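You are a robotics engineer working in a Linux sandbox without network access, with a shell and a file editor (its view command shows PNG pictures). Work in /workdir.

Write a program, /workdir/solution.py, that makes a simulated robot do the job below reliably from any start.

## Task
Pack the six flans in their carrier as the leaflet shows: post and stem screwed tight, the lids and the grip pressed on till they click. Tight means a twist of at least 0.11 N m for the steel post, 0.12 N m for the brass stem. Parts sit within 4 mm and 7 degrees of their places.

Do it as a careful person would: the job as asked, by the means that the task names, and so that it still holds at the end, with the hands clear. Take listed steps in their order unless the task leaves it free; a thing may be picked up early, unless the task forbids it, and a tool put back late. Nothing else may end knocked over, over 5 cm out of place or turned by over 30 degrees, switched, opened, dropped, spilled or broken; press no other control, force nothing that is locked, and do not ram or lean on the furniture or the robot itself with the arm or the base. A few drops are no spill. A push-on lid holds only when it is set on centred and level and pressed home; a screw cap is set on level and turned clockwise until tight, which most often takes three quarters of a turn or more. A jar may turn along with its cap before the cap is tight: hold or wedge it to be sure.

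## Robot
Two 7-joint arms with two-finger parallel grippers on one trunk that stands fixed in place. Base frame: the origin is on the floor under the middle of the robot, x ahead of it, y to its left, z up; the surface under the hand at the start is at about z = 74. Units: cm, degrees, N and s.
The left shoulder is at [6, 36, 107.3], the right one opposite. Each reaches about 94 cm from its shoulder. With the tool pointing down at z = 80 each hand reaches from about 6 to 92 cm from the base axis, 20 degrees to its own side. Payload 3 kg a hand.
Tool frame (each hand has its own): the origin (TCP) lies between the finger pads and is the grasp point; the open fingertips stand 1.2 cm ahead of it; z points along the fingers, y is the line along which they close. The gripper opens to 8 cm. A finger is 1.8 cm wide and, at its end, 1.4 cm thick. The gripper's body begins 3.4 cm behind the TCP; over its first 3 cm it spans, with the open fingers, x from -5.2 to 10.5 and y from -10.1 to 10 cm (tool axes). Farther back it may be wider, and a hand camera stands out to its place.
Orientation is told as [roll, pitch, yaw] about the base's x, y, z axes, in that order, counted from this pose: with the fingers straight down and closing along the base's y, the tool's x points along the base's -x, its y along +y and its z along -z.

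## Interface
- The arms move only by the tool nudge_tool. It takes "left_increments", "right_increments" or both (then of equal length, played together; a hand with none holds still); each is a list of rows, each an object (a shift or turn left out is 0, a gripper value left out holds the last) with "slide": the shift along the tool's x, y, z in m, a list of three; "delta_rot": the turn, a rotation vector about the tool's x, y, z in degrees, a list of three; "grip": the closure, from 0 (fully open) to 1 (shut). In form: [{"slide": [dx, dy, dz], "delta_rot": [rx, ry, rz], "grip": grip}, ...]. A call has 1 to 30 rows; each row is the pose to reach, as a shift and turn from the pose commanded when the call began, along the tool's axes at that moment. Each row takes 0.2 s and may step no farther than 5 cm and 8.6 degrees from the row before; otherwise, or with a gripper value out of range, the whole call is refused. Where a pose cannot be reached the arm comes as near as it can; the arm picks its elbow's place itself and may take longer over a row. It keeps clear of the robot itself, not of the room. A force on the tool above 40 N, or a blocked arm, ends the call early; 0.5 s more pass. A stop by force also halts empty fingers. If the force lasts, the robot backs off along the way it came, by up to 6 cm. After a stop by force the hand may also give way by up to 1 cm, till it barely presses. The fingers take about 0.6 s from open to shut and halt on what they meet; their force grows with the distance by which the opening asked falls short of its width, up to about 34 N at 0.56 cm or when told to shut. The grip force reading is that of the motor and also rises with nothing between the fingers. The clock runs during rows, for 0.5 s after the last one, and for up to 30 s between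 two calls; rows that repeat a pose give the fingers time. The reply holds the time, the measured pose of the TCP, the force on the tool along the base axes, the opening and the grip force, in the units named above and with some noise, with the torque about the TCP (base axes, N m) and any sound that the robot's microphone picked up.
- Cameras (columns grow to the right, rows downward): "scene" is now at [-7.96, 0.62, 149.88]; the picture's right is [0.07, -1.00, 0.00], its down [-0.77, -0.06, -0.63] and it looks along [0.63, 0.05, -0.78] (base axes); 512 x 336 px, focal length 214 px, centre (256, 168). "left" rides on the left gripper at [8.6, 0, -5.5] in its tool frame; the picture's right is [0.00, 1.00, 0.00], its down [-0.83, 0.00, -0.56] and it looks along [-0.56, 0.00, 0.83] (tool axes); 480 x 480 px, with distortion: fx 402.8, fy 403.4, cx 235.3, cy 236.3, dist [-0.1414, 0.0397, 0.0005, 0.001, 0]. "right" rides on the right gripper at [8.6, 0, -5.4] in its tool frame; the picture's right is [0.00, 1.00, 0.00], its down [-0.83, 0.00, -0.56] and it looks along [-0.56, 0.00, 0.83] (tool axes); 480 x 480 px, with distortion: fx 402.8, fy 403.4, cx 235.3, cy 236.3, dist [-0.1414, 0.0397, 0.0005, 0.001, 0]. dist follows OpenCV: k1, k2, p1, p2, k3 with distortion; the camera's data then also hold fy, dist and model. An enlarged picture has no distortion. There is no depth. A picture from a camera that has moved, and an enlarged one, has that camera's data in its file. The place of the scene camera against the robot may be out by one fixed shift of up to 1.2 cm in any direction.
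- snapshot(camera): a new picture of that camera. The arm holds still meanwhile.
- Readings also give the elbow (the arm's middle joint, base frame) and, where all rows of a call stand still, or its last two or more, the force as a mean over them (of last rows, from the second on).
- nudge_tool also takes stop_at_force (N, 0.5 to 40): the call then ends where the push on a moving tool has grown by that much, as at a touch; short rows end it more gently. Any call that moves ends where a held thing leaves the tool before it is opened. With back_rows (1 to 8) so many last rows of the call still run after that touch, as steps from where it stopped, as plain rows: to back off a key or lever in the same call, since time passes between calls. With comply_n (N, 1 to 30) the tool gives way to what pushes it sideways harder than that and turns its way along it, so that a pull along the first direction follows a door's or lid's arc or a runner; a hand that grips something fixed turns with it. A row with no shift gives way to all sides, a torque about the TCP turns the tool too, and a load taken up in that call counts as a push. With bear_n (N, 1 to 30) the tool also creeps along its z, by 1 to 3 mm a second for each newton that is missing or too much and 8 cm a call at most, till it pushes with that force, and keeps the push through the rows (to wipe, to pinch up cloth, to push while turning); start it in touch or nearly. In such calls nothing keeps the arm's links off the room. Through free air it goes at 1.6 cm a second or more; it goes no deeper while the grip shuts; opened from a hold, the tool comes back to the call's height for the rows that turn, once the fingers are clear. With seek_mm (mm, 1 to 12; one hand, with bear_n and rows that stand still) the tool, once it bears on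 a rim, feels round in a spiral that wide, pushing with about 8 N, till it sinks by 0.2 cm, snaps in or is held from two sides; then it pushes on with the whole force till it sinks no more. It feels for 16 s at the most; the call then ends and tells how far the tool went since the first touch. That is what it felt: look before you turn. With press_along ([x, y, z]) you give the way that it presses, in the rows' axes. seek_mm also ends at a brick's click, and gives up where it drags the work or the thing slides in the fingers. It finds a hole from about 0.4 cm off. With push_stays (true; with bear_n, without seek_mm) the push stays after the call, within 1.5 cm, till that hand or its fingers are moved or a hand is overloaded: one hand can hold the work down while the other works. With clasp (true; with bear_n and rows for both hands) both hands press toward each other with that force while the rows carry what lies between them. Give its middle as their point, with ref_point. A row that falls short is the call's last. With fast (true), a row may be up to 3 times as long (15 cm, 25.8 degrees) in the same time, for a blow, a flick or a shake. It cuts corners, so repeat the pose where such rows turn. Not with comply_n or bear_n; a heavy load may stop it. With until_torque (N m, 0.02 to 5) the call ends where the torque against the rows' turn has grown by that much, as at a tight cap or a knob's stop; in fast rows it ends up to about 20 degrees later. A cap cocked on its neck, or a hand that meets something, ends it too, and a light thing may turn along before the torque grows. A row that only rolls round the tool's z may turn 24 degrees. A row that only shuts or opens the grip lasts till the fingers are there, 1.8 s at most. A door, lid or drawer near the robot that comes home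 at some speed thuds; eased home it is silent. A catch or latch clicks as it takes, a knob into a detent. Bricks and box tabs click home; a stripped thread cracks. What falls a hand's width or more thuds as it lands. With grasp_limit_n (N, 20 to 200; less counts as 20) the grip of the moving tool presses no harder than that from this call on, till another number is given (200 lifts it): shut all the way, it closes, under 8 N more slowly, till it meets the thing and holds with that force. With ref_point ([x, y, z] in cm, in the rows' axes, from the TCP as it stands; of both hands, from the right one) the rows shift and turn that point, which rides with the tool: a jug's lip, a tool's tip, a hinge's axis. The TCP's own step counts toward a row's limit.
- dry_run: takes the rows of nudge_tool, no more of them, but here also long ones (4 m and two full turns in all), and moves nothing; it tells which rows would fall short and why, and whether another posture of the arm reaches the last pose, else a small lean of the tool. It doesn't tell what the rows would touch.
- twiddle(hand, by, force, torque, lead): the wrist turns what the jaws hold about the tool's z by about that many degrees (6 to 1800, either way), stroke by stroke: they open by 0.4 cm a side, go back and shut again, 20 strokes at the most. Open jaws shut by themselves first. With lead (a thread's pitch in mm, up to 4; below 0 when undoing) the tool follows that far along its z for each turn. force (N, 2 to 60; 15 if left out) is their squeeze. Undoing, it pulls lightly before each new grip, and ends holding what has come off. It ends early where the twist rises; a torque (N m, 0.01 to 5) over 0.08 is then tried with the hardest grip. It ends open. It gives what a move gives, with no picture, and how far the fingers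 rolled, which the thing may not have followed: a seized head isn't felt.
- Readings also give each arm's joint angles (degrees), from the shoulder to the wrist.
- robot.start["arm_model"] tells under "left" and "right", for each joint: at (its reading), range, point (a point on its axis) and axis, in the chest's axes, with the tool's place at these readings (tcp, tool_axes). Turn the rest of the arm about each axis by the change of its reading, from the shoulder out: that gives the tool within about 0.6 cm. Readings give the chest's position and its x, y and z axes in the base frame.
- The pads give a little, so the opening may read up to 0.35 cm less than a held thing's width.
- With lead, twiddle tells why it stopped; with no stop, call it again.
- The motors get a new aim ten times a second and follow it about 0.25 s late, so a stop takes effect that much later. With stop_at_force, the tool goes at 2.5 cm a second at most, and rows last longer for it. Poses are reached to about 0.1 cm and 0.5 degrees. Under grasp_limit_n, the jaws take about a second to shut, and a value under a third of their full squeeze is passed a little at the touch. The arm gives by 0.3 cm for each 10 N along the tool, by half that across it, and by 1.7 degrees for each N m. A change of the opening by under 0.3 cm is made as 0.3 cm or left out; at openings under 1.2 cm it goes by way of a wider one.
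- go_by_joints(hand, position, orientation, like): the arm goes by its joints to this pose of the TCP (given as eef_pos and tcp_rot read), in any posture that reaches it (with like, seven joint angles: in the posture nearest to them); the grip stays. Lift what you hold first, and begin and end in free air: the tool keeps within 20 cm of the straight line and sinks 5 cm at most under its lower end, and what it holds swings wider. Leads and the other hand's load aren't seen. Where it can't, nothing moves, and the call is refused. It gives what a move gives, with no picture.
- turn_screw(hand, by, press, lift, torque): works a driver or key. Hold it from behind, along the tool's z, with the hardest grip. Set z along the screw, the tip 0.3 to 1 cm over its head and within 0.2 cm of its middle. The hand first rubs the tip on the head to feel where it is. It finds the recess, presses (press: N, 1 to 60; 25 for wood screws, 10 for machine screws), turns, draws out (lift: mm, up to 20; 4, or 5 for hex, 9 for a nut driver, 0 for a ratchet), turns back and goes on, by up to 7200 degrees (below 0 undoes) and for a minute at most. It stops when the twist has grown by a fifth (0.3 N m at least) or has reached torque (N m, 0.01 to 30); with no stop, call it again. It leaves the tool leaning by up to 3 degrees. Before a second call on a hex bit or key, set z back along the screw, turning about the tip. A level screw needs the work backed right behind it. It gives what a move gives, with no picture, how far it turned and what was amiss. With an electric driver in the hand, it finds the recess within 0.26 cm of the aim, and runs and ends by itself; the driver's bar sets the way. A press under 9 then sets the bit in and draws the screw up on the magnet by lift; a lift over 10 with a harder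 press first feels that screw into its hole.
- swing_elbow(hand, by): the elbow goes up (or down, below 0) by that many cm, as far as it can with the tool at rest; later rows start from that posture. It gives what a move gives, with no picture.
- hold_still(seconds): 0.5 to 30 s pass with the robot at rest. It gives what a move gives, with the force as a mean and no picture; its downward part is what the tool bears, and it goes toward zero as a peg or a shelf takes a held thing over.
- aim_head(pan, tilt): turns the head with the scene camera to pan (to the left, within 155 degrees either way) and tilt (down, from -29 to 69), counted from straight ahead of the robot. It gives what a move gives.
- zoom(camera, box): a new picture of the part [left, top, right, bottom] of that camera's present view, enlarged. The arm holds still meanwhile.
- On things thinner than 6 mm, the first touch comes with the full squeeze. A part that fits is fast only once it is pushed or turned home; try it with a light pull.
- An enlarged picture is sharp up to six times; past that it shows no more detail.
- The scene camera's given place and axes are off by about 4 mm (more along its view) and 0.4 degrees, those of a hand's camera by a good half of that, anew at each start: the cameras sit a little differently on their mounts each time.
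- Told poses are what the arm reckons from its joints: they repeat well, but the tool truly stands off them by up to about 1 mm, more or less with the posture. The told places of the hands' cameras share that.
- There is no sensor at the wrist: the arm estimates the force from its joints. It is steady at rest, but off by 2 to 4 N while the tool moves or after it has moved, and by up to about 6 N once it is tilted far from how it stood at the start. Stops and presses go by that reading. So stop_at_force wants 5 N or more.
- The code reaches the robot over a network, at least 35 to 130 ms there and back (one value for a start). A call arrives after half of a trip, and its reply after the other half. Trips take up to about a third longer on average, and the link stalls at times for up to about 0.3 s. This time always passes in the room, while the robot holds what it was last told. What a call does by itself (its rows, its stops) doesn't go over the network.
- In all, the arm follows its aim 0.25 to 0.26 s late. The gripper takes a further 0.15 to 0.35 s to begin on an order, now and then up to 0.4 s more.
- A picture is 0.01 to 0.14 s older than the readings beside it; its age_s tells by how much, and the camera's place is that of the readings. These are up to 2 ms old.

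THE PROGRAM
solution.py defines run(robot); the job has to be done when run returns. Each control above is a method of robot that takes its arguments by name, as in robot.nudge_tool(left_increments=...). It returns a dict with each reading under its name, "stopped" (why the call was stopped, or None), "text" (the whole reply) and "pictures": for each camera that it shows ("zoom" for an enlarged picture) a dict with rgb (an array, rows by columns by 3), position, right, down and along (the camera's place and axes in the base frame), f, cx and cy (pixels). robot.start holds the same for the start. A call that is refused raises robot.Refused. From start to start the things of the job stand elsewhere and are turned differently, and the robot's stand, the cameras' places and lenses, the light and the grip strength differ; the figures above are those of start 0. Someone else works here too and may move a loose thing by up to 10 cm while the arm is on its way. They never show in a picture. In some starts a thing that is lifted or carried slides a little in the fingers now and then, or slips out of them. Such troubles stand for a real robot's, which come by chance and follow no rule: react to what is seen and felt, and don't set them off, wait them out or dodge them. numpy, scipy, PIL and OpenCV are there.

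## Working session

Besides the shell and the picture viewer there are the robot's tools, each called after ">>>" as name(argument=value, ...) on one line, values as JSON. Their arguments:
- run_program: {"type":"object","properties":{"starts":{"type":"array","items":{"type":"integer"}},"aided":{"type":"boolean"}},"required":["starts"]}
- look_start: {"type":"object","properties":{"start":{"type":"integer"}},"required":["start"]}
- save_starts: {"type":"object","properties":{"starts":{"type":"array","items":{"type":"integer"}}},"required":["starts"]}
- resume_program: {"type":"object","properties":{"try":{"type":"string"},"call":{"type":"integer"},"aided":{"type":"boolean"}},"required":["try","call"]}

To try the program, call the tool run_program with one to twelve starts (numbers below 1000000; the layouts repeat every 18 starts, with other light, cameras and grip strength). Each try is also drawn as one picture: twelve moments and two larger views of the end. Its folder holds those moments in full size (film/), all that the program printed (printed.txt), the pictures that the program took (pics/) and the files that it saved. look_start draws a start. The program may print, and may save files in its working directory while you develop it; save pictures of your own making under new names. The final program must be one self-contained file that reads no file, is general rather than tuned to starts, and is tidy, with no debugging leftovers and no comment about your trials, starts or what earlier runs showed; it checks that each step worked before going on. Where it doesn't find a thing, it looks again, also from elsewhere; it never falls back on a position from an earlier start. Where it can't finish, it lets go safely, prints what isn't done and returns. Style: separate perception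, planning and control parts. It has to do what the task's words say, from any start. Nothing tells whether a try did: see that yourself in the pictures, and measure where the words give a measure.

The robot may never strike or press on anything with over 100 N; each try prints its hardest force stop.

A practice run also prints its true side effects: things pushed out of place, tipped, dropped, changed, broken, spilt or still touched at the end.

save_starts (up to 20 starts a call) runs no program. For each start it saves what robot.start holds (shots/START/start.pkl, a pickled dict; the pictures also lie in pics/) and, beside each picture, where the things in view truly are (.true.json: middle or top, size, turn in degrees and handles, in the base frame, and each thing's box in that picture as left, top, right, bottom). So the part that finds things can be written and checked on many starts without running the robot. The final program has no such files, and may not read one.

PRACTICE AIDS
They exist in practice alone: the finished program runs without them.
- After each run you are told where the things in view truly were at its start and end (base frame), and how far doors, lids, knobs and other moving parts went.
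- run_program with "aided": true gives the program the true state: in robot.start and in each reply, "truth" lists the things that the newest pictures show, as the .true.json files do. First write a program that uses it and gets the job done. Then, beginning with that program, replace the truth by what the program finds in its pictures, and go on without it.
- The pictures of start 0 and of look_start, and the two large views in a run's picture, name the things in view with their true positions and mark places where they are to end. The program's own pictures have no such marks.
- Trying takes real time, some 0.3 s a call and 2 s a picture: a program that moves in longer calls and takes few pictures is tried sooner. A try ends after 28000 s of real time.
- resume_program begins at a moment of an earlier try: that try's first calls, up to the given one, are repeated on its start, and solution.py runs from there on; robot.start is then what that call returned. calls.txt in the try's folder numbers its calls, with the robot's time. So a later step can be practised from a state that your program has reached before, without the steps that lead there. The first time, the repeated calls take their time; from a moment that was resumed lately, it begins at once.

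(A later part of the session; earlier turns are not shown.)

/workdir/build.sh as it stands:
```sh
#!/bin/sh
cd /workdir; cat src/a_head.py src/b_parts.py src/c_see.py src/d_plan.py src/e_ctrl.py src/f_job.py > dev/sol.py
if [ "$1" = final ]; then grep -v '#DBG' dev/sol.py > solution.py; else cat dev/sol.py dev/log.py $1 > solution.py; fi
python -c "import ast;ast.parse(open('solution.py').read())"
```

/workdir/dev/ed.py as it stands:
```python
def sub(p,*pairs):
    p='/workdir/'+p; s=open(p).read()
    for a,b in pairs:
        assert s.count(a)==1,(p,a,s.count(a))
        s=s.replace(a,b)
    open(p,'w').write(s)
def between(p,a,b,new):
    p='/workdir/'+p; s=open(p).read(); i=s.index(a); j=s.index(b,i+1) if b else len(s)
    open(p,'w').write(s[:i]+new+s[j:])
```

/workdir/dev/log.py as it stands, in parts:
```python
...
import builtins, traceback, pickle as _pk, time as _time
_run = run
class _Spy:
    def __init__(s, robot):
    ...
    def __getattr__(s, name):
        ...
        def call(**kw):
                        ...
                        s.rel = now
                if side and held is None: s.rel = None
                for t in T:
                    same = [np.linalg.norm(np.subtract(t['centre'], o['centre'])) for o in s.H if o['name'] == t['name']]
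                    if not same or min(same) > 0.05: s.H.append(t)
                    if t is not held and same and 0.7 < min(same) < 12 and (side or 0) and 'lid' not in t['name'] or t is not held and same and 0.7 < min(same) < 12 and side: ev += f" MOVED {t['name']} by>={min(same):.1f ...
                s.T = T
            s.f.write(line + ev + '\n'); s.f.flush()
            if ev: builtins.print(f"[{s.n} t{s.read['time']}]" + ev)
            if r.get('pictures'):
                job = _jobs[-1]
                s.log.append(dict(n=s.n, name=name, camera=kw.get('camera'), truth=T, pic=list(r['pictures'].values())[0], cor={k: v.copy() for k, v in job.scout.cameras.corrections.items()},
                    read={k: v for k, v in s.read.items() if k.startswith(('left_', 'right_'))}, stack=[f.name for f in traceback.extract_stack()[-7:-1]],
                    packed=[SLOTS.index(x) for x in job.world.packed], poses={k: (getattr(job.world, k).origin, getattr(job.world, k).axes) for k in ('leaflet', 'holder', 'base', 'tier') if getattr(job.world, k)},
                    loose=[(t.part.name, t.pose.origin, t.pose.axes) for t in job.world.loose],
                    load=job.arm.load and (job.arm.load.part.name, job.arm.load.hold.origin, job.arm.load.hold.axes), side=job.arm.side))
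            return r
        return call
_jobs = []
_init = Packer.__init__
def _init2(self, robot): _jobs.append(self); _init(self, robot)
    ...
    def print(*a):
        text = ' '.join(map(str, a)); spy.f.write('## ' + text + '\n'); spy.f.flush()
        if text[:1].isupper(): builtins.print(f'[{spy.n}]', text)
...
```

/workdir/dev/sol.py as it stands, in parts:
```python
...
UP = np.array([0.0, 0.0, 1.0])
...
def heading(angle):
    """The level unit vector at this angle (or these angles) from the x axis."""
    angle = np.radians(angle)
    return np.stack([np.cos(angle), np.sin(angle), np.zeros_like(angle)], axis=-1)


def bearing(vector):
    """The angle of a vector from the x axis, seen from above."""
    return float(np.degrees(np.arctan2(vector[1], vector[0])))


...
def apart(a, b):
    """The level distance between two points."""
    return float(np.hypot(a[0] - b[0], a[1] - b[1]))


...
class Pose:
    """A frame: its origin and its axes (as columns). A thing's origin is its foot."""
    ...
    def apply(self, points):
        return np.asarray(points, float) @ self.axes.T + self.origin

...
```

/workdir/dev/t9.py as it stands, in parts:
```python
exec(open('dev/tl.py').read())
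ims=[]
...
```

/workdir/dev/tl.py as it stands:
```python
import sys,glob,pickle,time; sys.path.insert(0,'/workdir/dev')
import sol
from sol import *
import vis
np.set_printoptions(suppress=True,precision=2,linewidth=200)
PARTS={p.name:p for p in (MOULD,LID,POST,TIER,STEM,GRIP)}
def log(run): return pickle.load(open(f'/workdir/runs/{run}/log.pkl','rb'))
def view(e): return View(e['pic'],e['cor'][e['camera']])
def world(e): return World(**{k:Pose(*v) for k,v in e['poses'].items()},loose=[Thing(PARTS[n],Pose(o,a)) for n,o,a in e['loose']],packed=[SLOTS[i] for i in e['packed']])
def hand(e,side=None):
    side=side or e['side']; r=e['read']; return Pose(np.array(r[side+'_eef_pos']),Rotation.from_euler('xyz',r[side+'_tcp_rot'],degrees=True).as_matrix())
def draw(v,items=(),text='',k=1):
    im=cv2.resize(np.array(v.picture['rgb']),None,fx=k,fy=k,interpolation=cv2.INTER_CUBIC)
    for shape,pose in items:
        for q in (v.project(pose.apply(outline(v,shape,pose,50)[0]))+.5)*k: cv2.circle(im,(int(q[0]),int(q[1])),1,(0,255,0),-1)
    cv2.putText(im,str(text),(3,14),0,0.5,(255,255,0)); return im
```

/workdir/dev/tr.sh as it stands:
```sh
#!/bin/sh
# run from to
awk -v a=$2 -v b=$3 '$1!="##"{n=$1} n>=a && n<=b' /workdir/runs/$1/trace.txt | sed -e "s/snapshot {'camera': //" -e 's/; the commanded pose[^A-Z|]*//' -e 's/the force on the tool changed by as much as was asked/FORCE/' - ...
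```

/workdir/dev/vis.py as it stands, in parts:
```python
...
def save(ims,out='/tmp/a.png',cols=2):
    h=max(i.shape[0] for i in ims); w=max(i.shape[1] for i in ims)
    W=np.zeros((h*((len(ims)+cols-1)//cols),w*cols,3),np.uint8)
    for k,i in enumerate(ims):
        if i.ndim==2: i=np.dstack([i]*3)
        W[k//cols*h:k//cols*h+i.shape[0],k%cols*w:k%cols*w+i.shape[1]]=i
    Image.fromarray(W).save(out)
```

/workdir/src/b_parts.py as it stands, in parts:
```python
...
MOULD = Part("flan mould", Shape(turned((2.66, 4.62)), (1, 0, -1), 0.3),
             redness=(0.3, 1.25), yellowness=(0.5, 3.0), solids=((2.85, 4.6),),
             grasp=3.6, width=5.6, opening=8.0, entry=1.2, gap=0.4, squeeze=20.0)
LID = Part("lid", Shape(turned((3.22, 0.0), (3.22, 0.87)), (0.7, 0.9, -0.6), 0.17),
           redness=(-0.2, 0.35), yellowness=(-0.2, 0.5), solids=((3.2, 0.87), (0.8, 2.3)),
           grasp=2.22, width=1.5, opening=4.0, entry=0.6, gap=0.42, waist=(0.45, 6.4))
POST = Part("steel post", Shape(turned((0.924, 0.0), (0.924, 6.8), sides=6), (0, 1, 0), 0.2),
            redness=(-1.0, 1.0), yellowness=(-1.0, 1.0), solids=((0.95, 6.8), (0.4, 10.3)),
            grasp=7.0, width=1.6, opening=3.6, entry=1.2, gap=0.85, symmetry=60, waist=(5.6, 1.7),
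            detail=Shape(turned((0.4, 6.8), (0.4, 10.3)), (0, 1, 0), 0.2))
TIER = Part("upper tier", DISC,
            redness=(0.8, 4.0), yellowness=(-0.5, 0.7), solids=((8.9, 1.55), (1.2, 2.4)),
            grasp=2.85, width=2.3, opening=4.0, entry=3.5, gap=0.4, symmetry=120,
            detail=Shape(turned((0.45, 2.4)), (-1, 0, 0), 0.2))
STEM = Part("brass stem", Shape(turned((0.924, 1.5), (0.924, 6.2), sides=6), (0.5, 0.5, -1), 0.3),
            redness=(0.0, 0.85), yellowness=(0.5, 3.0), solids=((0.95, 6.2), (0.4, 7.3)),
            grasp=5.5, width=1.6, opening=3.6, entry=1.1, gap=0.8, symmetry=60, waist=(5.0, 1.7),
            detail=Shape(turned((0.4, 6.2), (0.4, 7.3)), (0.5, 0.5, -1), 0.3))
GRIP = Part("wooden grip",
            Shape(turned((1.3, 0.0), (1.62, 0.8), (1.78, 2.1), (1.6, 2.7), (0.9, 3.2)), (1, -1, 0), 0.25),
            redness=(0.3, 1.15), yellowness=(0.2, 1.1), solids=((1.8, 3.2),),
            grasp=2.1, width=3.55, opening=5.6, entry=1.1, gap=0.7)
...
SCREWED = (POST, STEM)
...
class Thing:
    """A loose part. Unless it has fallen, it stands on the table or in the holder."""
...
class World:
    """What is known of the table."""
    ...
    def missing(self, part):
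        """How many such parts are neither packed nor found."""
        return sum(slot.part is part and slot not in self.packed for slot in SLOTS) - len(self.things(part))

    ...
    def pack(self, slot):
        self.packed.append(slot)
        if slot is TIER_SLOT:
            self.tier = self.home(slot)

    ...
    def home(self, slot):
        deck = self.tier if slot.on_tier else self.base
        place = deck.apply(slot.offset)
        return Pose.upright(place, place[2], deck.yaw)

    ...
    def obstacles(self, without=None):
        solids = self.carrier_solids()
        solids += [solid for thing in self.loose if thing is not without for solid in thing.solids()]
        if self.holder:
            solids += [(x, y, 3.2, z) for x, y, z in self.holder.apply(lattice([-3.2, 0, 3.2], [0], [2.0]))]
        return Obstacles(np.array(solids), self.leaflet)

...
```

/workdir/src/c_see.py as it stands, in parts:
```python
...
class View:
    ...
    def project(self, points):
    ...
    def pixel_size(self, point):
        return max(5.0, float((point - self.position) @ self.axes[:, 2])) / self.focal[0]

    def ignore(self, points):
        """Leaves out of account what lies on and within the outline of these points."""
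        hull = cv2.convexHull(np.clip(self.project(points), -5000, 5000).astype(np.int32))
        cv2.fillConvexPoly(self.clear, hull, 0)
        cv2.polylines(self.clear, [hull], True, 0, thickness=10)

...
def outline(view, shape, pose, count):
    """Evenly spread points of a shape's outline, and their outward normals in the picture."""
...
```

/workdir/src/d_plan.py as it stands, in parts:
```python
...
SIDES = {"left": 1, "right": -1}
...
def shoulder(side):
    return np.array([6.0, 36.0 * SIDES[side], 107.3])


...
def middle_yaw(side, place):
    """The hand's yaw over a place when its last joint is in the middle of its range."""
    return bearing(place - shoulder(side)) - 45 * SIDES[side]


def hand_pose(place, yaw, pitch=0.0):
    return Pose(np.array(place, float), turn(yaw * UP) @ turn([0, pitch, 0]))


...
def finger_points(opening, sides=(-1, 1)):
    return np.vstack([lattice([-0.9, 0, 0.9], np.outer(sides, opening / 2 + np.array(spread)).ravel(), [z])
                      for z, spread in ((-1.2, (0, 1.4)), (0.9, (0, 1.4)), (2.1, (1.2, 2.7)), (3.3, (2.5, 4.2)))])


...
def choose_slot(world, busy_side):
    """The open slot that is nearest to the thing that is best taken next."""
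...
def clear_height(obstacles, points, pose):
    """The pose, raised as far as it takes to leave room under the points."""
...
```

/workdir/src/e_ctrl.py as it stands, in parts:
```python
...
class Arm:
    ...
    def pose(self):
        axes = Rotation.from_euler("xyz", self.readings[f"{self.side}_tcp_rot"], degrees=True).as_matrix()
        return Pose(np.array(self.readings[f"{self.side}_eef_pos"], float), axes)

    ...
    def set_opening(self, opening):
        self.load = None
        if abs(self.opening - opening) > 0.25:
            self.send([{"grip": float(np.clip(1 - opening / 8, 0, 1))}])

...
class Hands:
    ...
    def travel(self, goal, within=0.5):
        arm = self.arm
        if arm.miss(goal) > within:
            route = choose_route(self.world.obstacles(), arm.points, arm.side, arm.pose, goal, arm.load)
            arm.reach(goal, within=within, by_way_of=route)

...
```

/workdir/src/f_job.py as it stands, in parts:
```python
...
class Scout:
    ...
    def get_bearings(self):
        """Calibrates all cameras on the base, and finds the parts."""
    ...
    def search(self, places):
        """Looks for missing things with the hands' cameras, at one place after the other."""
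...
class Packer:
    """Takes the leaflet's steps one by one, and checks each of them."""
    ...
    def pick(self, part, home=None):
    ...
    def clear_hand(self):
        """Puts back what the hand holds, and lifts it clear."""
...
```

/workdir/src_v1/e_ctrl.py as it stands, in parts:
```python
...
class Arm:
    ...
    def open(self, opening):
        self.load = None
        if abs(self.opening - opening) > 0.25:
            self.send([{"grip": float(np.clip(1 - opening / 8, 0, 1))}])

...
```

```bash
cd /workdir && cat > dev/drop.py <<'EOF'

# ---- data collection: drop things about the carrier and look for them
def _collect(self):
    world = self.world; spy = self.scout.cameras.robot
    rng = np.random.default_rng(int(abs(spy.start['left_eef_pos'][0] * 1000 + np.asarray(spy.start['pictures']['scene']['rgb']).sum())))
    self.scout.get_bearings()
    stage = int(rng.choice([0, 1, 3, 4, 6]))
    for _ in range(stage): self.pack(choose_slot(world, self.arm.side))
    parts = [POST, STEM, GRIP, MOULD, LID, MOULD, LID, MOULD, LID, TIER]
    for part in parts:
        try:
            self.pick_standing(part)
            arm = self.arm
            way = bearing(shoulder(arm.side) - world.base.origin) + rng.uniform(-110, 110)
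            r = rng.uniform(8, 10.5) if part in (MOULD, LID) else rng.uniform(9, 18)
            to = world.base.origin + r * heading(way)
            goal = hand_pose(to + (part.grasp + rng.uniform(7, 12)) * UP, middle_yaw(arm.side, to) + rng.uniform(-90, 90), rng.uniform(-25, 55) * (part is not TIER))
            self.hands.travel(clear_height(world.obstacles(), arm.points, goal))
            arm.set_opening(8.0); spy.hold_still(seconds=2)
            self.clear_hand()
            self.scout.search([to])
            T = [t for t in spy.T if t['name'].split()[-1] == part.name.split()[-1]]
            known = [t.pose.apply(part.height / 2 * UP) for t in world.things(part)[:len(world.things(part)) - (not world.missing(part))]] + [world.home(s).apply(part.height / 2 * UP) for s in world.packed if s.part is part]
            T = [t for t in T if all(np.linalg.norm(k - t['centre']) > 1.5 for k in known)]
            t = min(T, key=lambda t: apart(t['centre'], to), default=None)
            print('True', t and (t['centre'], t['tilt']))
            if world.missing(part):
                world.loose.append(Thing(part, Pose(np.array(t['centre'] if t else [0, 0, 0]) - part.height / 2 * UP), True))
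            world.loose[-1].dropped = True
        except Mishap as m:
            print('Failed', m); self.clear_hand()
def _pick_standing(self, part):
    things = World.things
    World.things = lambda w, p: [t for t in things(w, p) if not hasattr(t, 'dropped')]
    miss = World.missing; World.missing = lambda w, p: 0
    try: self.pick(part)
    finally: World.things = things; World.missing = miss
Packer.run = _collect; Packer.pick_standing = _pick_standing
_QUIET = True
EOF
python - <<'EOF'
exec(open('/workdir/dev/ed.py').read())
sub('dev/log.py',("if ev: builtins.print","if ev and not _QUIET: builtins.print"),("_run = run\n","_run = run; _QUIET = False\n"),
("loose=[(t.part.name, t.pose.origin, t.pose.axes) for t in job.world.loose],","loose=[(t.part.name, t.pose.origin, t.pose.axes, t.fallen) for t in job.world.loose], racked=[p.name for p in job.world.racked], place=_place[0],"),
("_jobs = []\n","""_jobs = []; _place = [None]; _cv = choose_viewpoints
def choose_viewpoints(world, place): _place[0] = np.array(place); return _cv(world, place)
"""))
sub('dev/tl.py',("loose=[Thing(PARTS[n],Pose(o,a)) for n,o,a in e['loose']],","loose=[Thing(PARTS[n],Pose(o,a),*f) for n,o,a,*f in e['loose']],racked=[PARTS[n] for n in e.get('racked',[])],"))
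EOF
./build.sh dev/drop.py
```

```text
(no output)
```

>>> run_program(starts=[21,23,26,28], aided=true)

```text
start 21: the program ran to its end; ended at 623 s after 323 calls; force stops 0; side effects: flan mould3 is still touched; picture: runs/015_start21/film.png
truly, at the start (base frame, cm): flan carrier base middle [54.6, -5.1, 75.4], turned -94.0 degrees; upper flan tier middle [69.7, 16.5, 75.2], turned -90.0 degrees; filled flan mould middle [69.9, -4.1, 76.3], turned 39.0 degrees; filled flan mould middle [40.5, -25.9, 76.3], turned -144.0 degrees; filled flan mould middle [68.4, -20.6, 76.3], turned -164.0 degrees; filled flan mould middle [78.1, -47.4, 76.3], turned 72.0 degrees; filled flan mould middle [89.0, -33.4, 76.3], turned -25.0 degrees; filled flan mould middle [57.0, -29.7, 76.3], turned -120.0 degrees; steel post middle [77.0, -20.3, 79.6], turned -91.0 degrees; brass stem middle [76.9, -26.7, 78.1], turned -91.0 degrees; wooden grip middle [74.3, -12.0, 75.6], turned 173.0 degrees; white flan lid middle [41.5, 13.2, 75.1], turned -51.0 degrees; white flan lid middle [48.0, 23.3, 75.1], turned -161.0 degrees; white flan lid middle [63.4, 32.8, 75.1], turned -149.0 degrees; white flan lid middle [41.6, 36.9, 75.1], turned -124.0 degrees; white flan lid middle [78.8, 37.4, 75.1], turned -148.0 degrees
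truly, at the end (base frame, cm): flan carrier base middle [54.6, -5.1, 75.4], turned -94.0 degrees; upper flan tier middle [42.9, -15.2, 78.5], turned -161.0 degrees; filled flan mould middle [60.2, -5.5, 77.5], turned 14.0 degrees; filled flan mould middle [51.5, -9.7, 77.5], turned -145.0 degrees; filled flan mould middle [52.1, 0.2, 77.5], turned 142.0 degrees; filled flan mould middle [17.5, -24.3, 76.0], turned 170.0 degrees; filled flan mould middle [53.2, 9.3, 76.3], turned -63.0 degrees; filled flan mould middle [43.3, 2.6, 76.5], turned -121.0 degrees; steel post middle [55.9, -11.1, 76.0], turned 1.0 degrees; brass stem middle [66.7, -23.7, 74.8], turned 46.0 degrees; wooden grip middle [40.4, 9.3, 75.8], turned 77.0 degrees; white flan lid middle [41.6, 13.9, 75.1], turned -51.0 degrees; white flan lid middle [44.9, -4.9, 76.0], turned -154.0 degrees; white flan lid middle [46.2, 0.2, 77.3], turned 76.0 degrees; white flan lid middle [57.8, 5.3, 75.9], turned 146.0 degrees; white flan lid middle [78.8, 37.4, 75.1], turned -148.0 degrees
[124] Fallen steel post [ 55.8 -10.5  76.2] 90 [0.42 0.71 0.56 0.08 0.83 0.69 0.62 0.72]
[124] True ([55.9, -11.1, 76.0], 90)
[147] Fallen brass stem [ 66.6 -23.7  75. ] 92 [0.84 0.47 0.81 0.53 0.68 0.8  0.87 0.74]
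[147] True ([66.7, -23.7, 74.8], 90)
[169] Fallen wooden grip [44.7  1.7 75.9] 74 [0.93 1.   1.   1.  ]
[169] True ([44.7, 1.7, 75.8], 70)
[189] Fallen flan mould [42.8  8.5 76.6] 24 [0.09 0.18 0.56 0.27]
[189] True ([43.8, 3.0, 76.5], 82)
[213] Fallen lid [45.1 -4.8 76.2] 17 [0.98 1.   0.8  0.89]
[213] True ([45.1, -4.8, 76.0], 17)
[234] Fallen flan mould [56.  -8.2 81.4] 13 [0.05 0.49 0.36 0.18]
[234] True ([43.8, 3.0, 76.5], 82)
[257] Fallen lid [52.2  0.2 81.7] 23 [0.51 0.69 0.24 0.3 ]
[257] True ([46.2, 0.2, 77.3], 134)
[280] Fallen flan mould [53.3  9.5 75.6] 16 [0.37 0.58 0.54 0.36]
[280] True ([53.2, 9.2, 76.3], 180)
[301] Fallen lid [57.7  4.9 74.6] 166 [0.96 1.   0.75 0.78]
[301] True ([57.8, 5.3, 75.9], 13)
[323] Fallen upper tier [ 42.9 -15.2  78.6] 23 [0.88 1.   0.93 1.   0.88 1.   0.94 1.  ]
[323] True ([42.9, -15.2, 78.5], 23)
packed 4 cpu 60

start 23: the program ran to its end; ended at 554 s after 282 calls; force stops 0; side effects: none; picture: runs/015_start23/film.png
truly, at the start (base frame, cm): flan carrier base middle [69.7, 6.2, 75.4], turned -92.0 degrees; upper flan tier middle [74.0, 26.5, 75.2], turned -90.0 degrees; filled flan mould middle [60.1, -9.5, 76.3], turned 2.0 degrees; filled flan mould middle [72.2, -24.8, 76.3], turned 90.0 degrees; filled flan mould middle [59.6, -19.8, 76.3], turned 174.0 degrees; filled flan mould middle [48.0, -14.8, 76.3], turned -99.0 degrees; filled flan mould middle [46.7, -33.5, 76.3], turned 117.0 degrees; filled flan mould middle [67.9, -37.3, 76.3], turned 144.0 degrees; steel post middle [78.6, -7.5, 79.6], turned -85.0 degrees; brass stem middle [79.2, -13.9, 78.1], turned -85.0 degrees; wooden grip middle [86.8, -16.2, 75.6], turned 170.0 degrees; white flan lid middle [51.2, 21.1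, 75.1], turned -167.0 degrees; white flan lid middle [52.4, 40.4, 75.1], turned -1.0 degrees; white flan lid middle [41.1, 30.7, 75.1], turned 154.0 degrees; white flan lid middle [50.9, 51.2, 75.1], turned 176.0 degrees; white flan lid middle [61.0, 42.6, 75.1], turned -7.0 degrees
truly, at the end (base frame, cm): flan carrier base middle [69.8, 6.2, 75.4], turned -92.0 degrees; upper flan tier middle [54.5, -2.0, 78.1], turned -124.0 degrees; filled flan mould middle [66.9, 1.3, 77.5], turned -1.0 degrees; filled flan mould middle [75.4, 5.9, 77.5], turned 87.0 degrees; filled flan mould middle [59.6, -19.8, 76.3], turned 174.0 degrees; filled flan mould middle [67.0, 11.2, 77.5], turned -81.0 degrees; filled flan mould middle [53.7, -14.6, 76.3], turned 146.0 degrees; filled flan mould middle [60.4, -6.6, 76.5], turned 172.0 degrees; steel post middle [63.5, 6.4, 76.0], turned -115.0 degrees; brass stem middle [79.2, -13.9, 78.1], turned -85.0 degrees; wooden grip middle [69.7, -13.6, 75.8], turned 18.0 degrees; white flan lid middle [51.2, 21.1, 75.1], turned -167.0 degrees; white flan lid middle [52.4, 40.4, 75.1], turned -1.0 degrees; white flan lid middle [55.7, -11.3, 77.4], turned 174.0 degrees; white flan lid middle [57.9, 7.5, 76.8], turned 142.0 degrees; white flan lid middle [61.0, 42.6, 75.1], turned -7.0 degrees
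[110] Fallen steel post [63.5  5.  76.3] 90 [0.5  0.66 0.65 0.9  0.87 0.63 0.83 0.68]
[110] True ([63.6, 5.1, 76.0], 90)
[114] Failed the brass stem isn't where it was
[138] Fallen wooden grip [ 69.6 -13.7  76. ] 69 [1. 1. 1. 1.]
[138] True ([69.7, -13.6, 75.8], 70)
[149] Failed the right arm fell short of its aim
[179] Fallen lid [60.1 19.2 76.7] 1 [0.97 1.   1.   1.  ]
[179] True None
[189] Failed the flan mould slipped out of the fingers
[215] Fallen flan mould [ 53.7 -14.5  76.5] 3 [0.66 0.08 0.38 0.62]
[215] Fallen lid [67.  2. 80.] 14 [0.42 0.65 0.55 0.41]
[215] True ([56.7, -12.0, 77.3], 64)
[237] Fallen flan mould [70.4  7.7 81.9] 38 [0.35 0.36 0.42 0.1 ]
[237] True ([60.1, -6.4, 76.5], 82)
[259] Fallen lid [57.   7.7 76.7] 30 [0.93 0.94 1.   0.92]
[259] True ([57.1, 7.7, 76.6], 30)
[282] Fallen upper tier [55.1 -2.3 76.7] 163 [0.88 0.   0.3  0.39 0.65 0.58 0.43 0.13]
[282] True ([54.5, -2.0, 78.1], 20)
packed 3 cpu 52

start 26: the program ran to its end; ended at 559 s after 297 calls; force stops 0; side effects: none; picture: runs/015_start26/film.png
truly, at the start (base frame, cm): flan carrier base middle [70.3, 6.1, 75.4], turned -89.0 degrees; upper flan tier middle [66.8, 28.8, 75.2], turned -81.0 degrees; filled flan mould middle [71.7, -21.6, 76.3], turned -139.0 degrees; filled flan mould middle [49.2, -18.3, 76.3], turned -129.0 degrees; filled flan mould middle [54.7, 2.8, 76.3], turned -18.0 degrees; filled flan mould middle [39.6, -20.8, 76.3], turned 147.0 degrees; filled flan mould middle [47.4, -33.6, 76.3], turned -179.0 degrees; filled flan mould middle [67.6, -40.4, 76.3], turned 109.0 degrees; steel post middle [62.1, -18.2, 79.6], turned -81.0 degrees; brass stem middle [63.1, -24.5, 78.1], turned -81.0 degrees; wooden grip middle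 [41.3, -7.4, 75.6], turned 17.0 degrees; white flan lid middle [45.7, 47.3, 75.1], turned 51.0 degrees; white flan lid middle [35.2, 25.5, 75.1], turned 33.0 degrees; white flan lid middle [60.4, 55.2, 75.1], turned -120.0 degrees; white flan lid middle [46.3, 12.5, 75.1], turned -167.0 degrees; white flan lid middle [81.3, 45.5, 75.1], turned -26.0 degrees
truly, at the end (base frame, cm): flan carrier base middle [70.3, 6.1, 75.4], turned -89.0 degrees; upper flan tier middle [66.7, 28.9, 75.2], turned -81.0 degrees; filled flan mould middle [75.9, 6.3, 77.5], turned 43.0 degrees; filled flan mould middle [49.2, -18.3, 76.3], turned -129.0 degrees; filled flan mould middle [67.6, 1.2, 77.5], turned -17.0 degrees; filled flan mould middle [67.3, 11.0, 77.5], turned -170.0 degrees; filled flan mould middle [63.7, -12.1, 76.3], turned 86.0 degrees; filled flan mould middle [79.6, 17.8, 76.5], turned -13.0 degrees; steel post middle [61.5, 13.8, 74.8], turned -9.0 degrees; brass stem middle [63.2, -24.5, 78.1], turned -22.0 degrees; wooden grip middle [64.6, 18.0, 75.8], turned -176.0 degrees; white flan lid middle [60.4, 3.6, 75.9], turned 104.0 degrees; white flan lid middle [35.2, 25.5, 75.1], turned 33.0 degrees; white flan lid middle [60.4, 55.2, 75.1], turned -120.0 degrees; white flan lid middle [46.3, 12.5, 75.1], turned -167.0 degrees; white flan lid middle [74.1, 23.9, 75.5], turned -77.0 degrees
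[126] Fallen steel post [61.7 13.7 75.1] 90 [0.46 0.57 0.88 0.84 0.53 0.53 0.6  0.52]
[126] True ([61.5, 13.8, 74.8], 90)
[139] Failed the right arm fell short of its aim
[170] Fallen wooden grip [71.8  4.2 79.2] 56 [0.32 0.51 0.22 0.41]
[170] True ([66.9, 19.0, 75.8], 90)
[192] Fallen flan mould [67.  26.6 79.5] 26 [0.42 0.12 0.35 0.47]
[192] True ([79.6, 17.8, 76.5], 82)
[204] Failed the left arm fell short of its aim
[224] Failed the right arm fell short of its aim
[246] Failed the left arm refused a move: row 1 steps farther than a row can; nothing moved
[271] Failed the right arm fell short of its aim
[295] Fallen flan mould [66.9 10.9 82. ] 76 [0.65 0.45]
[295] Fallen lid [74.2 23.9 75.6] 6 [0.82 0.94 0.98 0.93]
[295] Fallen lid [60.9  3.7 74.7] 165 [0.77 0.98 1.   0.57]
[295] True ([60.4, 3.6, 75.9], 15)
[295] Failed no hand can get at the upper tier
packed 4 cpu 39

start 28: the program ran to its end; ended at 532 s after 247 calls; force stops 0; side effects: flan mould5 is still touched; picture: runs/015_start28/film.png
truly, at the start (base frame, cm): flan carrier base middle [44.1, 9.0, 75.4], turned -33.0 degrees; upper flan tier middle [69.5, 22.9, 75.2], turned -87.0 degrees; filled flan mould middle [63.6, -25.4, 76.3], turned 63.0 degrees; filled flan mould middle [58.5, -35.5, 76.3], turned 13.0 degrees; filled flan mould middle [62.9, -45.2, 76.3], turned 48.0 degrees; filled flan mould middle [47.4, -35.2, 76.3], turned 109.0 degrees; filled flan mould middle [65.6, -8.8, 76.3], turned -39.0 degrees; filled flan mould middle [39.9, -13.3, 76.3], turned -25.0 degrees; steel post middle [76.1, -13.1, 79.6], turned -84.0 degrees; brass stem middle [76.7, -19.5, 78.1], turned -84.0 degrees; wooden grip middle [67.6, -16.2, 75.6], turned -177.0 degrees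; white flan lid middle [52.0, 47.5, 75.1], turned -13.0 degrees; white flan lid middle [53.7, 30.6, 75.1], turned -69.0 degrees; white flan lid middle [37.3, 29.7, 75.1], turned 16.0 degrees; white flan lid middle [63.2, 46.4, 75.1], turned 110.0 degrees; white flan lid middle [86.4, 31.6, 75.1], turned 68.0 degrees
truly, at the end (base frame, cm): flan carrier base middle [44.1, 9.0, 75.4], turned -33.0 degrees; upper flan tier middle [41.9, 18.7, 77.6], turned -9.0 degrees; filled flan mould middle [38.4, -15.5, 76.3], turned 85.0 degrees; filled flan mould middle [58.5, -35.5, 76.3], turned 13.0 degrees; filled flan mould middle [62.9, -45.2, 76.3], turned 48.0 degrees; filled flan mould middle [47.4, -35.2, 76.3], turned 109.0 degrees; filled flan mould middle [52.9, 24.2, 76.5], turned -20.0 degrees; filled flan mould middle [17.4, 2.6, 75.9], turned -67.0 degrees; steel post middle [58.2, -3.4, 74.8], turned 50.0 degrees; brass stem middle [39.8, 0.6, 75.9], turned 23.0 degrees; wooden grip middle [24.3, 9.5, 75.8], turned -52.0 degrees; white flan lid middle [33.3, 24.1, 75.1], turned -25.0 degrees; white flan lid middle [26.3, -7.5, 75.1], turned -174.0 degrees; white flan lid middle [37.3, 29.7, 75.1], turned 16.0 degrees; white flan lid middle [63.2, 46.4, 75.1], turned 110.0 degrees; white flan lid middle [86.4, 31.6, 75.1], turned 68.0 degrees
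[56] Fallen steel post [45.7  8.3 76.9] 102 [0.38 0.18 0.31 0.33 0.12 0.24 0.26 0.28]
[56] True ([58.2, -3.4, 74.8], 90)
[78] Fallen brass stem [40.2  0.7 76.1] 103 [0.48 0.68 0.5  0.84 0.55 0.84 0.6  0.88]
[78] True ([40.1, 0.7, 75.9], 73)
[101] Fallen wooden grip [24.4  9.4 75.8] 74 [1. 1. 1. 1.]
[101] True ([24.3, 9.5, 75.8], 70)
[121] Fallen flan mould [42.6  8.7 80.5] 54 [0.42 0.22 0.28 0.35]
[121] True ([51.7, 24.0, 76.5], 82)
[142] Fallen lid [34.8 22.6 74. ] 173 [1.   0.9  0.98 0.99]
[142] True ([34.8, 22.7, 75.1], 0)
[165] Fallen flan mould [44.6  3.4 81.5] 50 [0.22 0.7  0.02 0.28]
[165] True ([17.4, 2.6, 75.9], 130)
[186] Fallen lid [26.5 -7.4 74.9] 169 [0.78 0.82 0.65 0.57]
[186] True ([26.3, -7.5, 75.1], 180)
[196] Failed the flan mould slipped out of the fingers
[224] Fallen flan mould [51.1 24.7 77.4] 42 [0.14 0.09 0.38 0.51]
[224] Fallen lid [37.8 17.  74.9] 176 [0.87 1.   0.96 0.98]
[224] True None
[247] Fallen upper tier [45.1 15.2 79.3] 133 [0.09 0.54 0.07 0.71 0.18 0.47 0.25 0.76]
[247] True ([41.9, 18.7, 77.6], 16)
packed 0 cpu 58
```

```bash
cd /workdir && cat > dev/tf.py <<'EOF'
exec(open('/workdir/dev/tl.py').read())
def groups(pat):
    for run in sorted(sum((glob.glob('/workdir/runs/'+p) for p in pat.split()),[])):
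        run=run.split('/')[-1]; L=[e for e in log(run) if 'search' in e['stack']]
        for i in range(0,len(L)-3,4): yield run,L[i:i+4]
def views_of(G):
    V=[]
    for e in G:
        v=view(e)
        for f in (-1,1): v.ignore(hand(e).apply(finger_points(8.0,f)))
        V.append(v)
    return V
def strays(G,within=13):
    """true things near the place that aren't standing or packed"""
    e=G[-1]; seen={}
    for g in G:
        for t in g['truth']: seen[(t['name'],tuple(np.round(np.array(t['centre'])/1.5)))]=t
    out=[]
    for t in seen.values():
        p=[p for n,p in PARTS.items() if n.split()[-1]==t['name'].split()[-1]]
        if p and apart(t['centre'],e['place'])<within and t['tilt']>4 and all(any(np.linalg.norm(np.subtract(t['centre'],q['centre']))<0.3 for q in g['truth']) for g in G[::3]) and not any(np.linalg.norm(np.subtract(t['centre'],q['centre']))<1 for _,q in out): out.append((p[0],t))
    return out
def crop(v,c,half,n=180,items=()):
    k=n/(2*half/v.pixel_size(c)); q=v.project(c)
    M=np.array([[k,0,n/2-k*q[0]],[0,k,n/2-k*q[1]]]); im=cv2.warpAffine(np.array(v.picture['rgb']),M,(n,n),flags=cv2.INTER_CUBIC)
    for shape,pose in items:
        for u in v.project(pose.apply(outline(v,shape,pose,30)[0]))@M[:,:2].T+M[:,2]: cv2.circle(im,(int(u[0]),int(u[1])),1,(0,255,0),-1)
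    return im
EOF
cat > dev/t9.py <<'EOF'
exec(open('dev/tf.py').read())
ims=[]; done=[]
for run,G in groups('015*'):
    for p,t in strays(G):
        c=np.array(t['centre'])
        if p.name not in sys.argv[1:] or any(r==run and np.linalg.norm(c-d)<1.5 for r,d in done): continue
        done.append((run,c))
        for v in views_of(G):
            im=crop(v,c,6 if p in SCREWED else 4.5); cv2.putText(im,f"{run[-2:]}/{G[-1]['n']} t{t['tilt']}",(2,12),0,0.4,(255,255,0)); ims.append(im)
vis.save(ims,cols=8)
EOF
python dev/t9.py lid 'flan mould'
```

```text
(no output)
```

View /tmp/a.png

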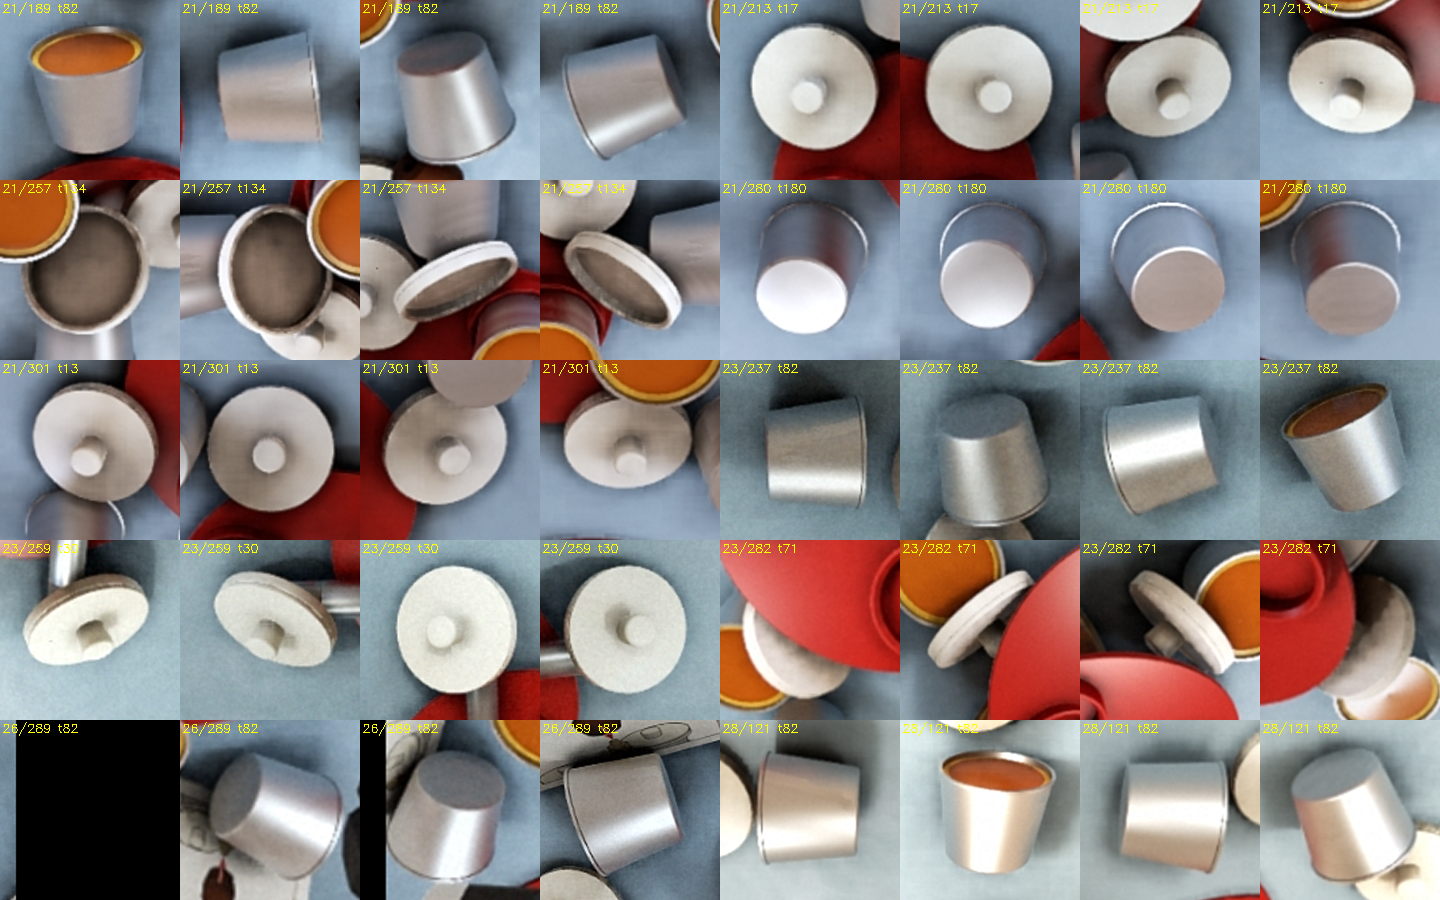

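```bash
cd /workdir && python dev/t9.py 'steel post' 'brass stem' 'wooden grip' && for a in "015_start23 146 149" "015_start26 135 139" "015_start26 202 204" "015_start26 244 246" "015_start23 187 189"; do dev/tr.sh $a 230; done
```

```text
146 t256.9 'right'}
147 t261.6 n R 20 p[53.74,9.81,85.78] r[0.4,42.6,16.2] F[1.5,-0.3,1.0] w5.61 | right hand out of reach,approached as far as the arm can: row 16 (row 16: the arm is stretched; short by 0.7 cm and 0.0 degrees) HELD mould [ 0.03 0.02
148 t262.4 n R 3 p[53.76,9.81,85.78] r[0.4,42.6,16.2] F[2.4,0.8,2.0] w5.61 | right hand out of reach,approached as far as the arm can: row 1 (row 1: the arm is stretched; short by 2.7 cm and 0.0 degrees) HELD mould [ 0.01 0.03 -1.
149 t263.2 n R 3 p[53.79,9.77,85.77] r[0.0,42.4,15.7] F[2.0,-0.2,0.0] w5.61 | right hand out of reach,approached as far as the arm can: row 1 (row 1: the arm is stretched; short by 2.7 cm and 0.0 degrees) HELD mould [ 0.04 -0.05 -
## Failed the right arm fell short of its aim
135 t238.4 n R 3 p[63.15,-24.47,82.47] r[0.5,-0.2,38.5] F[2.5,0.8,-1.3] w1.63 HELD stem [-0.06 -0.01 -1.87] tilt1
136 t238.4 'right'}
137 t242.4 n R 18 p[74.44,-12.24,96.58] r[0.0,32.7,74.4] F[-0.9,-2.2,-1.3] w1.67 | right hand out of reach,approached as far as the arm can: row 13 (row 13: the arm is stretched; short by 2.2 cm and 6.0 degrees) HELD stem [ 0.02 -
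138 t243.5 n R 4 p[74.47,-12.21,96.56] r[-0.3,33.1,74.3] F[-1.3,-3.0,-3.1] w1.67 | right hand out of reach,approached as far as the arm can: row 1 (row 1: the arm is stretched; short by 2.3 cm and 6.0 degrees) HELD stem [-0.01 0. 
139 t244.3 n R 4 p[74.48,-12.19,96.56] r[-0.3,33.1,74.3] F[-1.0,-2.0,-3.7] w1.63 | right hand out of reach,approached as far as the arm can: row 1 (row 1: the arm is stretched; short by 2.3 cm and 7.0 degrees) HELD stem [-0.03 0.0
## Failed the right arm fell short of its aim
202 t376.1 n L 23 p[56.22,1.85,86.74] r[-0.6,30.0,-19.9] F[-1.4,-1.2,-3.0] w1.5 | left hand out of reach,approached as far as the arm can: row 15 (row 15: joint 1 at its end (1 is at the shoulder); short by 1.1 cm and 1.0 degrees)
203 t376.9 n L 3 p[56.24,1.87,86.79] r[-0.7,29.9,-19.9] F[-1.5,-1.3,-2.7] w1.46 | left hand out of reach,approached as far as the arm can: row 1 (row 1: joint 1 at its end (1 is at the shoulder); short by 4.0 cm and 2.0 degrees) H
204 t377.8 n L 3 p[56.24,1.87,86.79] r[-0.6,29.9,-19.9] F[-1.6,-1.3,-3.0] w1.46 | left hand out of reach,approached as far as the arm can: row 1 (row 1: joint 1 at its end (1 is at the shoulder); short by 4.0 cm and 2.0 degrees) H
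## Failed the left arm fell short of its aim
244 t448.8 hold_still {'seconds': 2}
245 t450.2 n L 4 p[62.16,4.09,92.31] r[0.0,29.2,10.3] F[-2.5,-0.2,-0.7] w7.96
246 t451.9 n L 30 p[62.51,4.2,100.01] r[-0.3,28.5,3.1] F[-3.7,-0.6,-2.2] w7.96 | left hand out of reach,approached as far as the arm can: row 5 (row 5: joint 1 at its end (1 is at the shoulder); short by 0.4 cm and 8.0 degrees)
## Failed the left arm refused a move: row 1 steps farther than a row can; nothing moved
187 t345.8 n R 3 p[46.9,-33.61,80.16] r[0.0,-0.1,50.0] F[2.6,-0.3,-0.3] w5.57 HELD mould [-0.06 0.08 -1.36] tilt0
188 t345.8 'right'}
189 t349.0 n R 17 p[52.29,-12.02,88.9] r[-0.1,-12.9,56.5] F[2.4,-0.4,1.3] w3.75 | heard: thud | stopped in row 11: the held thing left the toolMOVED filled flan mould by>=5.6 to [53.7,-14.6,76.3] yaw146.0 tilt0
## Failed the flan mould slipped out of the fingers
```

View /tmp/a.png

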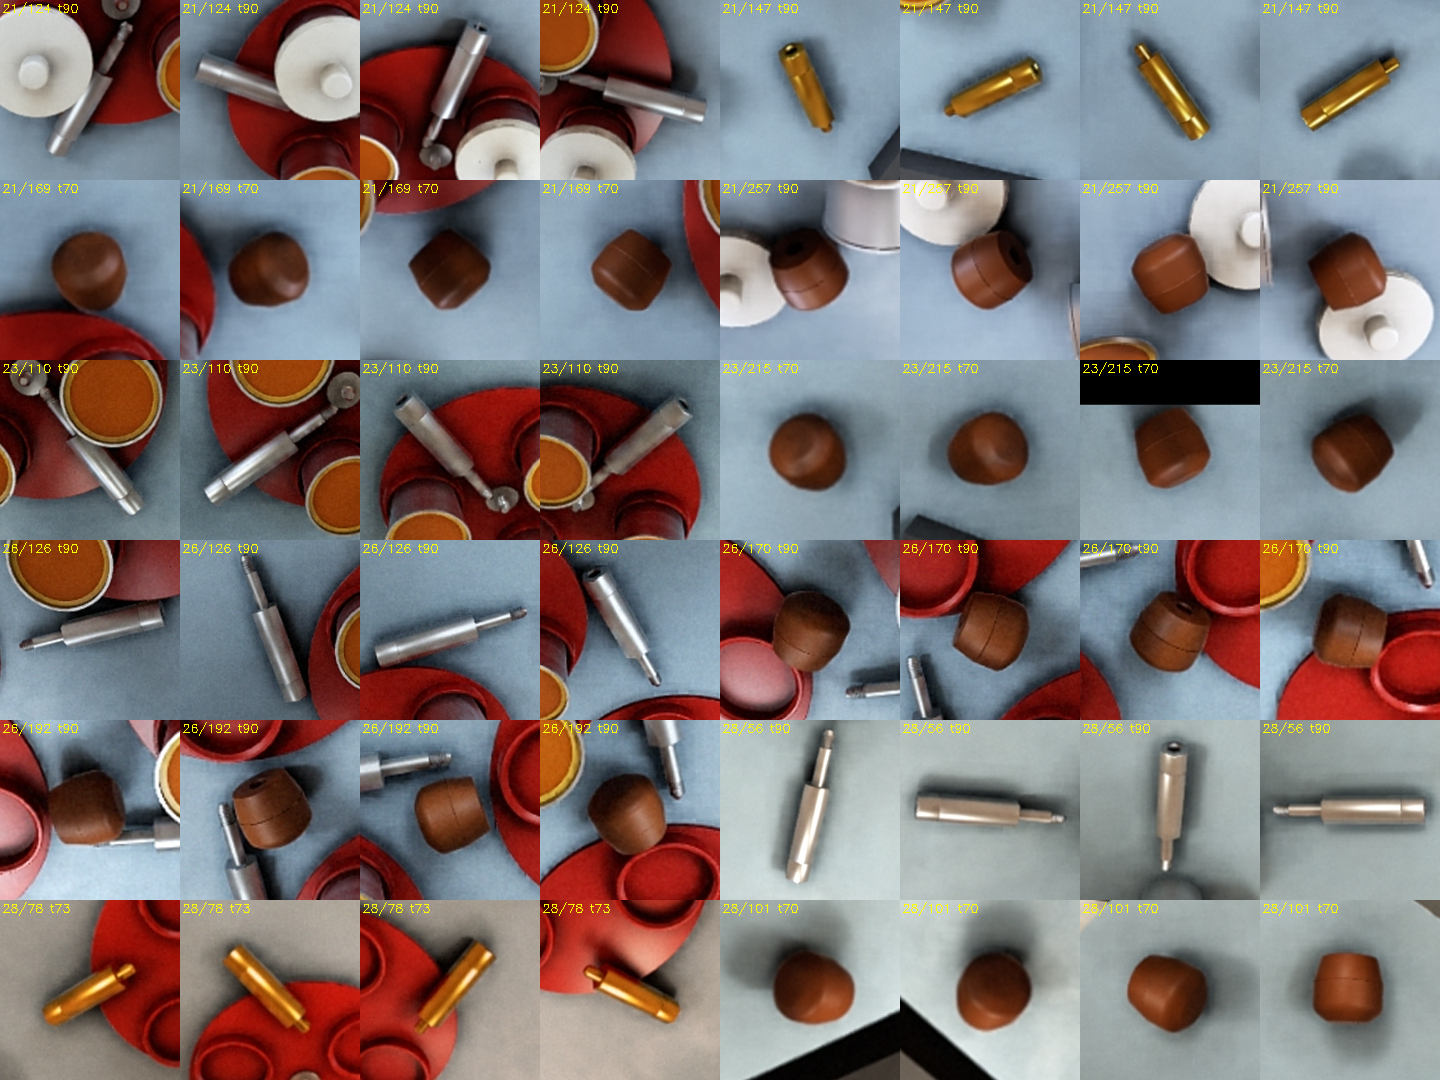

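```bash
cd /workdir && cat > dev/t9.py <<'EOF'
exec(open('dev/tl.py').read())
np.set_printoptions(precision=0)
for run in sorted(glob.glob('runs/'+sys.argv[1])):
    L=log(run[5:]); print(run[-2:],end=' ')
    for s in SIDES:
        Q=np.array([e['read'][s+'_joint angles'] for e in L]); print(s[0],' '.join(f'{a:.0f}..{b:.0f}' for a,b in zip(Q.min(0),Q.max(0))),end=' | ')
    print()
L=log('015_start26')
for e in L:
    if e['camera']=='left' and e['n']<205: print(e['n'],np.array(e['read']['left_joint angles']),np.array(e['read']['left_eef_pos']),np.array(e['read']['left_tcp_rot']),np.array(e['read']['left_elbow']))
EOF
python dev/t9.py '014*'
```

```text
21 l -148..27 -68..53 -20..138 76..163 -47..54 10..67 -131..72 | r -144..16 -19..69 -12..125 54..163 -54..12 2..62 -127..83 | 
23 l -164..21 -83..75 -17..142 44..162 -63..78 15..98 -203..68 | r -164..28 -84..62 -16..142 41..164 -48..81 13..96 -203..68 | 
26 l -58..39 -23..61 -14..44 66..169 -41..20 5..65 -138..68 | r -49..43 -23..69 -33..41 52..161 -38..20 11..75 -140..68 | 
28 l -154..9 -29..82 -15..124 44..163 -71..26 24..96 -167..69 | r -143..42 -47..62 -26..142 48..164 -49..48 18..80 -184..76 | 
33 l -164..13 -90..38 -13..137 42..171 -40..92 14..95 -196..71 | r -55..34 -22..66 -22..44 54..148 -39..14 20..70 -135..69 | 
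34 l -56..28 -22..73 -18..45 51..147 -40..14 14..68 -135..69 | r -164..18 -89..47 -14..143 43..145 -41..71 33..94 -196..70 | 
35 l -63..39 -25..55 -29..55 94..154 -45..19 13..61 -133..69 | r -146..8 -61..56 -12..141 49..170 -43..67 12..83 -195..71 | 
36 l -145..106 -57..72 -132..141 45..167 -50..41 8..87 -188..73 | r -151..22 -38..73 -14..141 44..160 -68..41 22..95 -168..74 | 
37 l -136..24 -49..78 -14..140 54..168 -86..48 8..80 -130..72 | r -112..22 -60..53 -12..137 77..157 -42..63 14..62 -129..72 | 
38 l -126..20 -71..68 -14..132 52..170 -50..53 11..67 -129..72 | r -154..21 -78..41 -17..135 44..146 -40..68 32..77 -131..71 | 
39 l -133..28 -47..63 -20..140 76..157 -77..51 23..73 -130..72 | r -159..12 -79..50 -11..143 49..161 -43..75 19..64 -143..74 | 
40 l -67..25 -26..62 -14..55 72..150 -50..21 19..68 -132..71 | r -153..24 -80..65 -18..144 48..147 -46..61 24..68 -130..71 | 
8 [19. 42.  7. 84. -6. 54. 68.] [71.  6. 88.] [ 0.  0. 40.] [ 31.  26. 125.]
10 [  5.  44.  26.  87. -22.  54. -33.] [70.  6. 88.] [  0.   0. -70.] [ 33.  30. 125.]
12 [  -9.   51.   44.   86.  -38.   59. -135.] [70.  6. 88.] [  0.   0. 180.] [ 35.  35. 123.]
13 [  -9.   51.   44.   86.  -38.   59. -135.] [70.  6. 88.] [  0.   0. 180.] [ 35.  35. 123.]
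120 [ -11.   35.   49.   93.  -29.   65. -158.] [ 65.   4. 100.] [ -0.   0. 156.] [ 29.  34. 130.]
122 [-15.  16.  39. 112. -12.  56. -90.] [ 62.  14. 100.] [   0.    0. -119.] [ 22.  35. 136.]
124 [ -7.  -1.  36. 131.   1.  50.  -1.] [ 51.  11. 100.] [ -0.  -0. -29.] [ 13.  32. 139.]
126 [  3.  14.  36. 114. -10.  55.  99.] [ 53.   0. 100.] [ 0.  0. 56.] [ 20.  30. 136.]
164 [  10.   29.   14.   89.   -7.   63. -172.] [ 70.  12. 100.] [  0.   0. 164.] [ 28.  30. 131.]
166 [ 12.  15.   2. 109.  -1.  55. -97.] [ 66.  21. 100.] [   0.    0. -111.] [ 22.  32. 136.]
168 [ 21.   2.   0. 127.  -0.  51.  -0.] [ 55.  17. 100.] [  0.   0. -22.] [ 15.  33. 139.]
170 [ 30.  14.  -1. 111.   0.  55.  93.] [ 59.   7. 100.] [ 0. -0. 64.] [ 20.  28. 136.]
186 [  31.   37.  -16.   77.   10.   68. -181.] [ 74.  12. 100.] [ -0.  -0. 165.] [ 29.  25. 128.]
188 [  42.   25.  -34.  101.   16.   59. -107.] [ 69.  22. 100.] [   0.   -0. -110.] [ 24.  26. 133.]
190 [ 65.  11. -47. 120.  10.  53.  -7.] [ 59.  17. 100.] [ -0.   0. -20.] [ 16.  28. 137.]
192 [ 73.  30. -54. 102.  27.  62.  75.] [ 63.   7. 100.] [-0. -0. 65.] [ 18.  19. 132.]
195 [  84.  -31. -109.  149.  -59.   35.   -5.] [46. 47. 83.] [  0.   0. -30.] [ 12.  55. 133.]
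197 [  95.  -37. -123.  146.  -69.   32.    2.] [46. 47. 78.] [ -0.  -0. -30.] [ 15.  58. 130.]
201 [  94.  -36. -122.  146.  -69.   32.    2.] [46. 47. 79.] [  0.   0. -30.] [ 14.  58. 130.]
```

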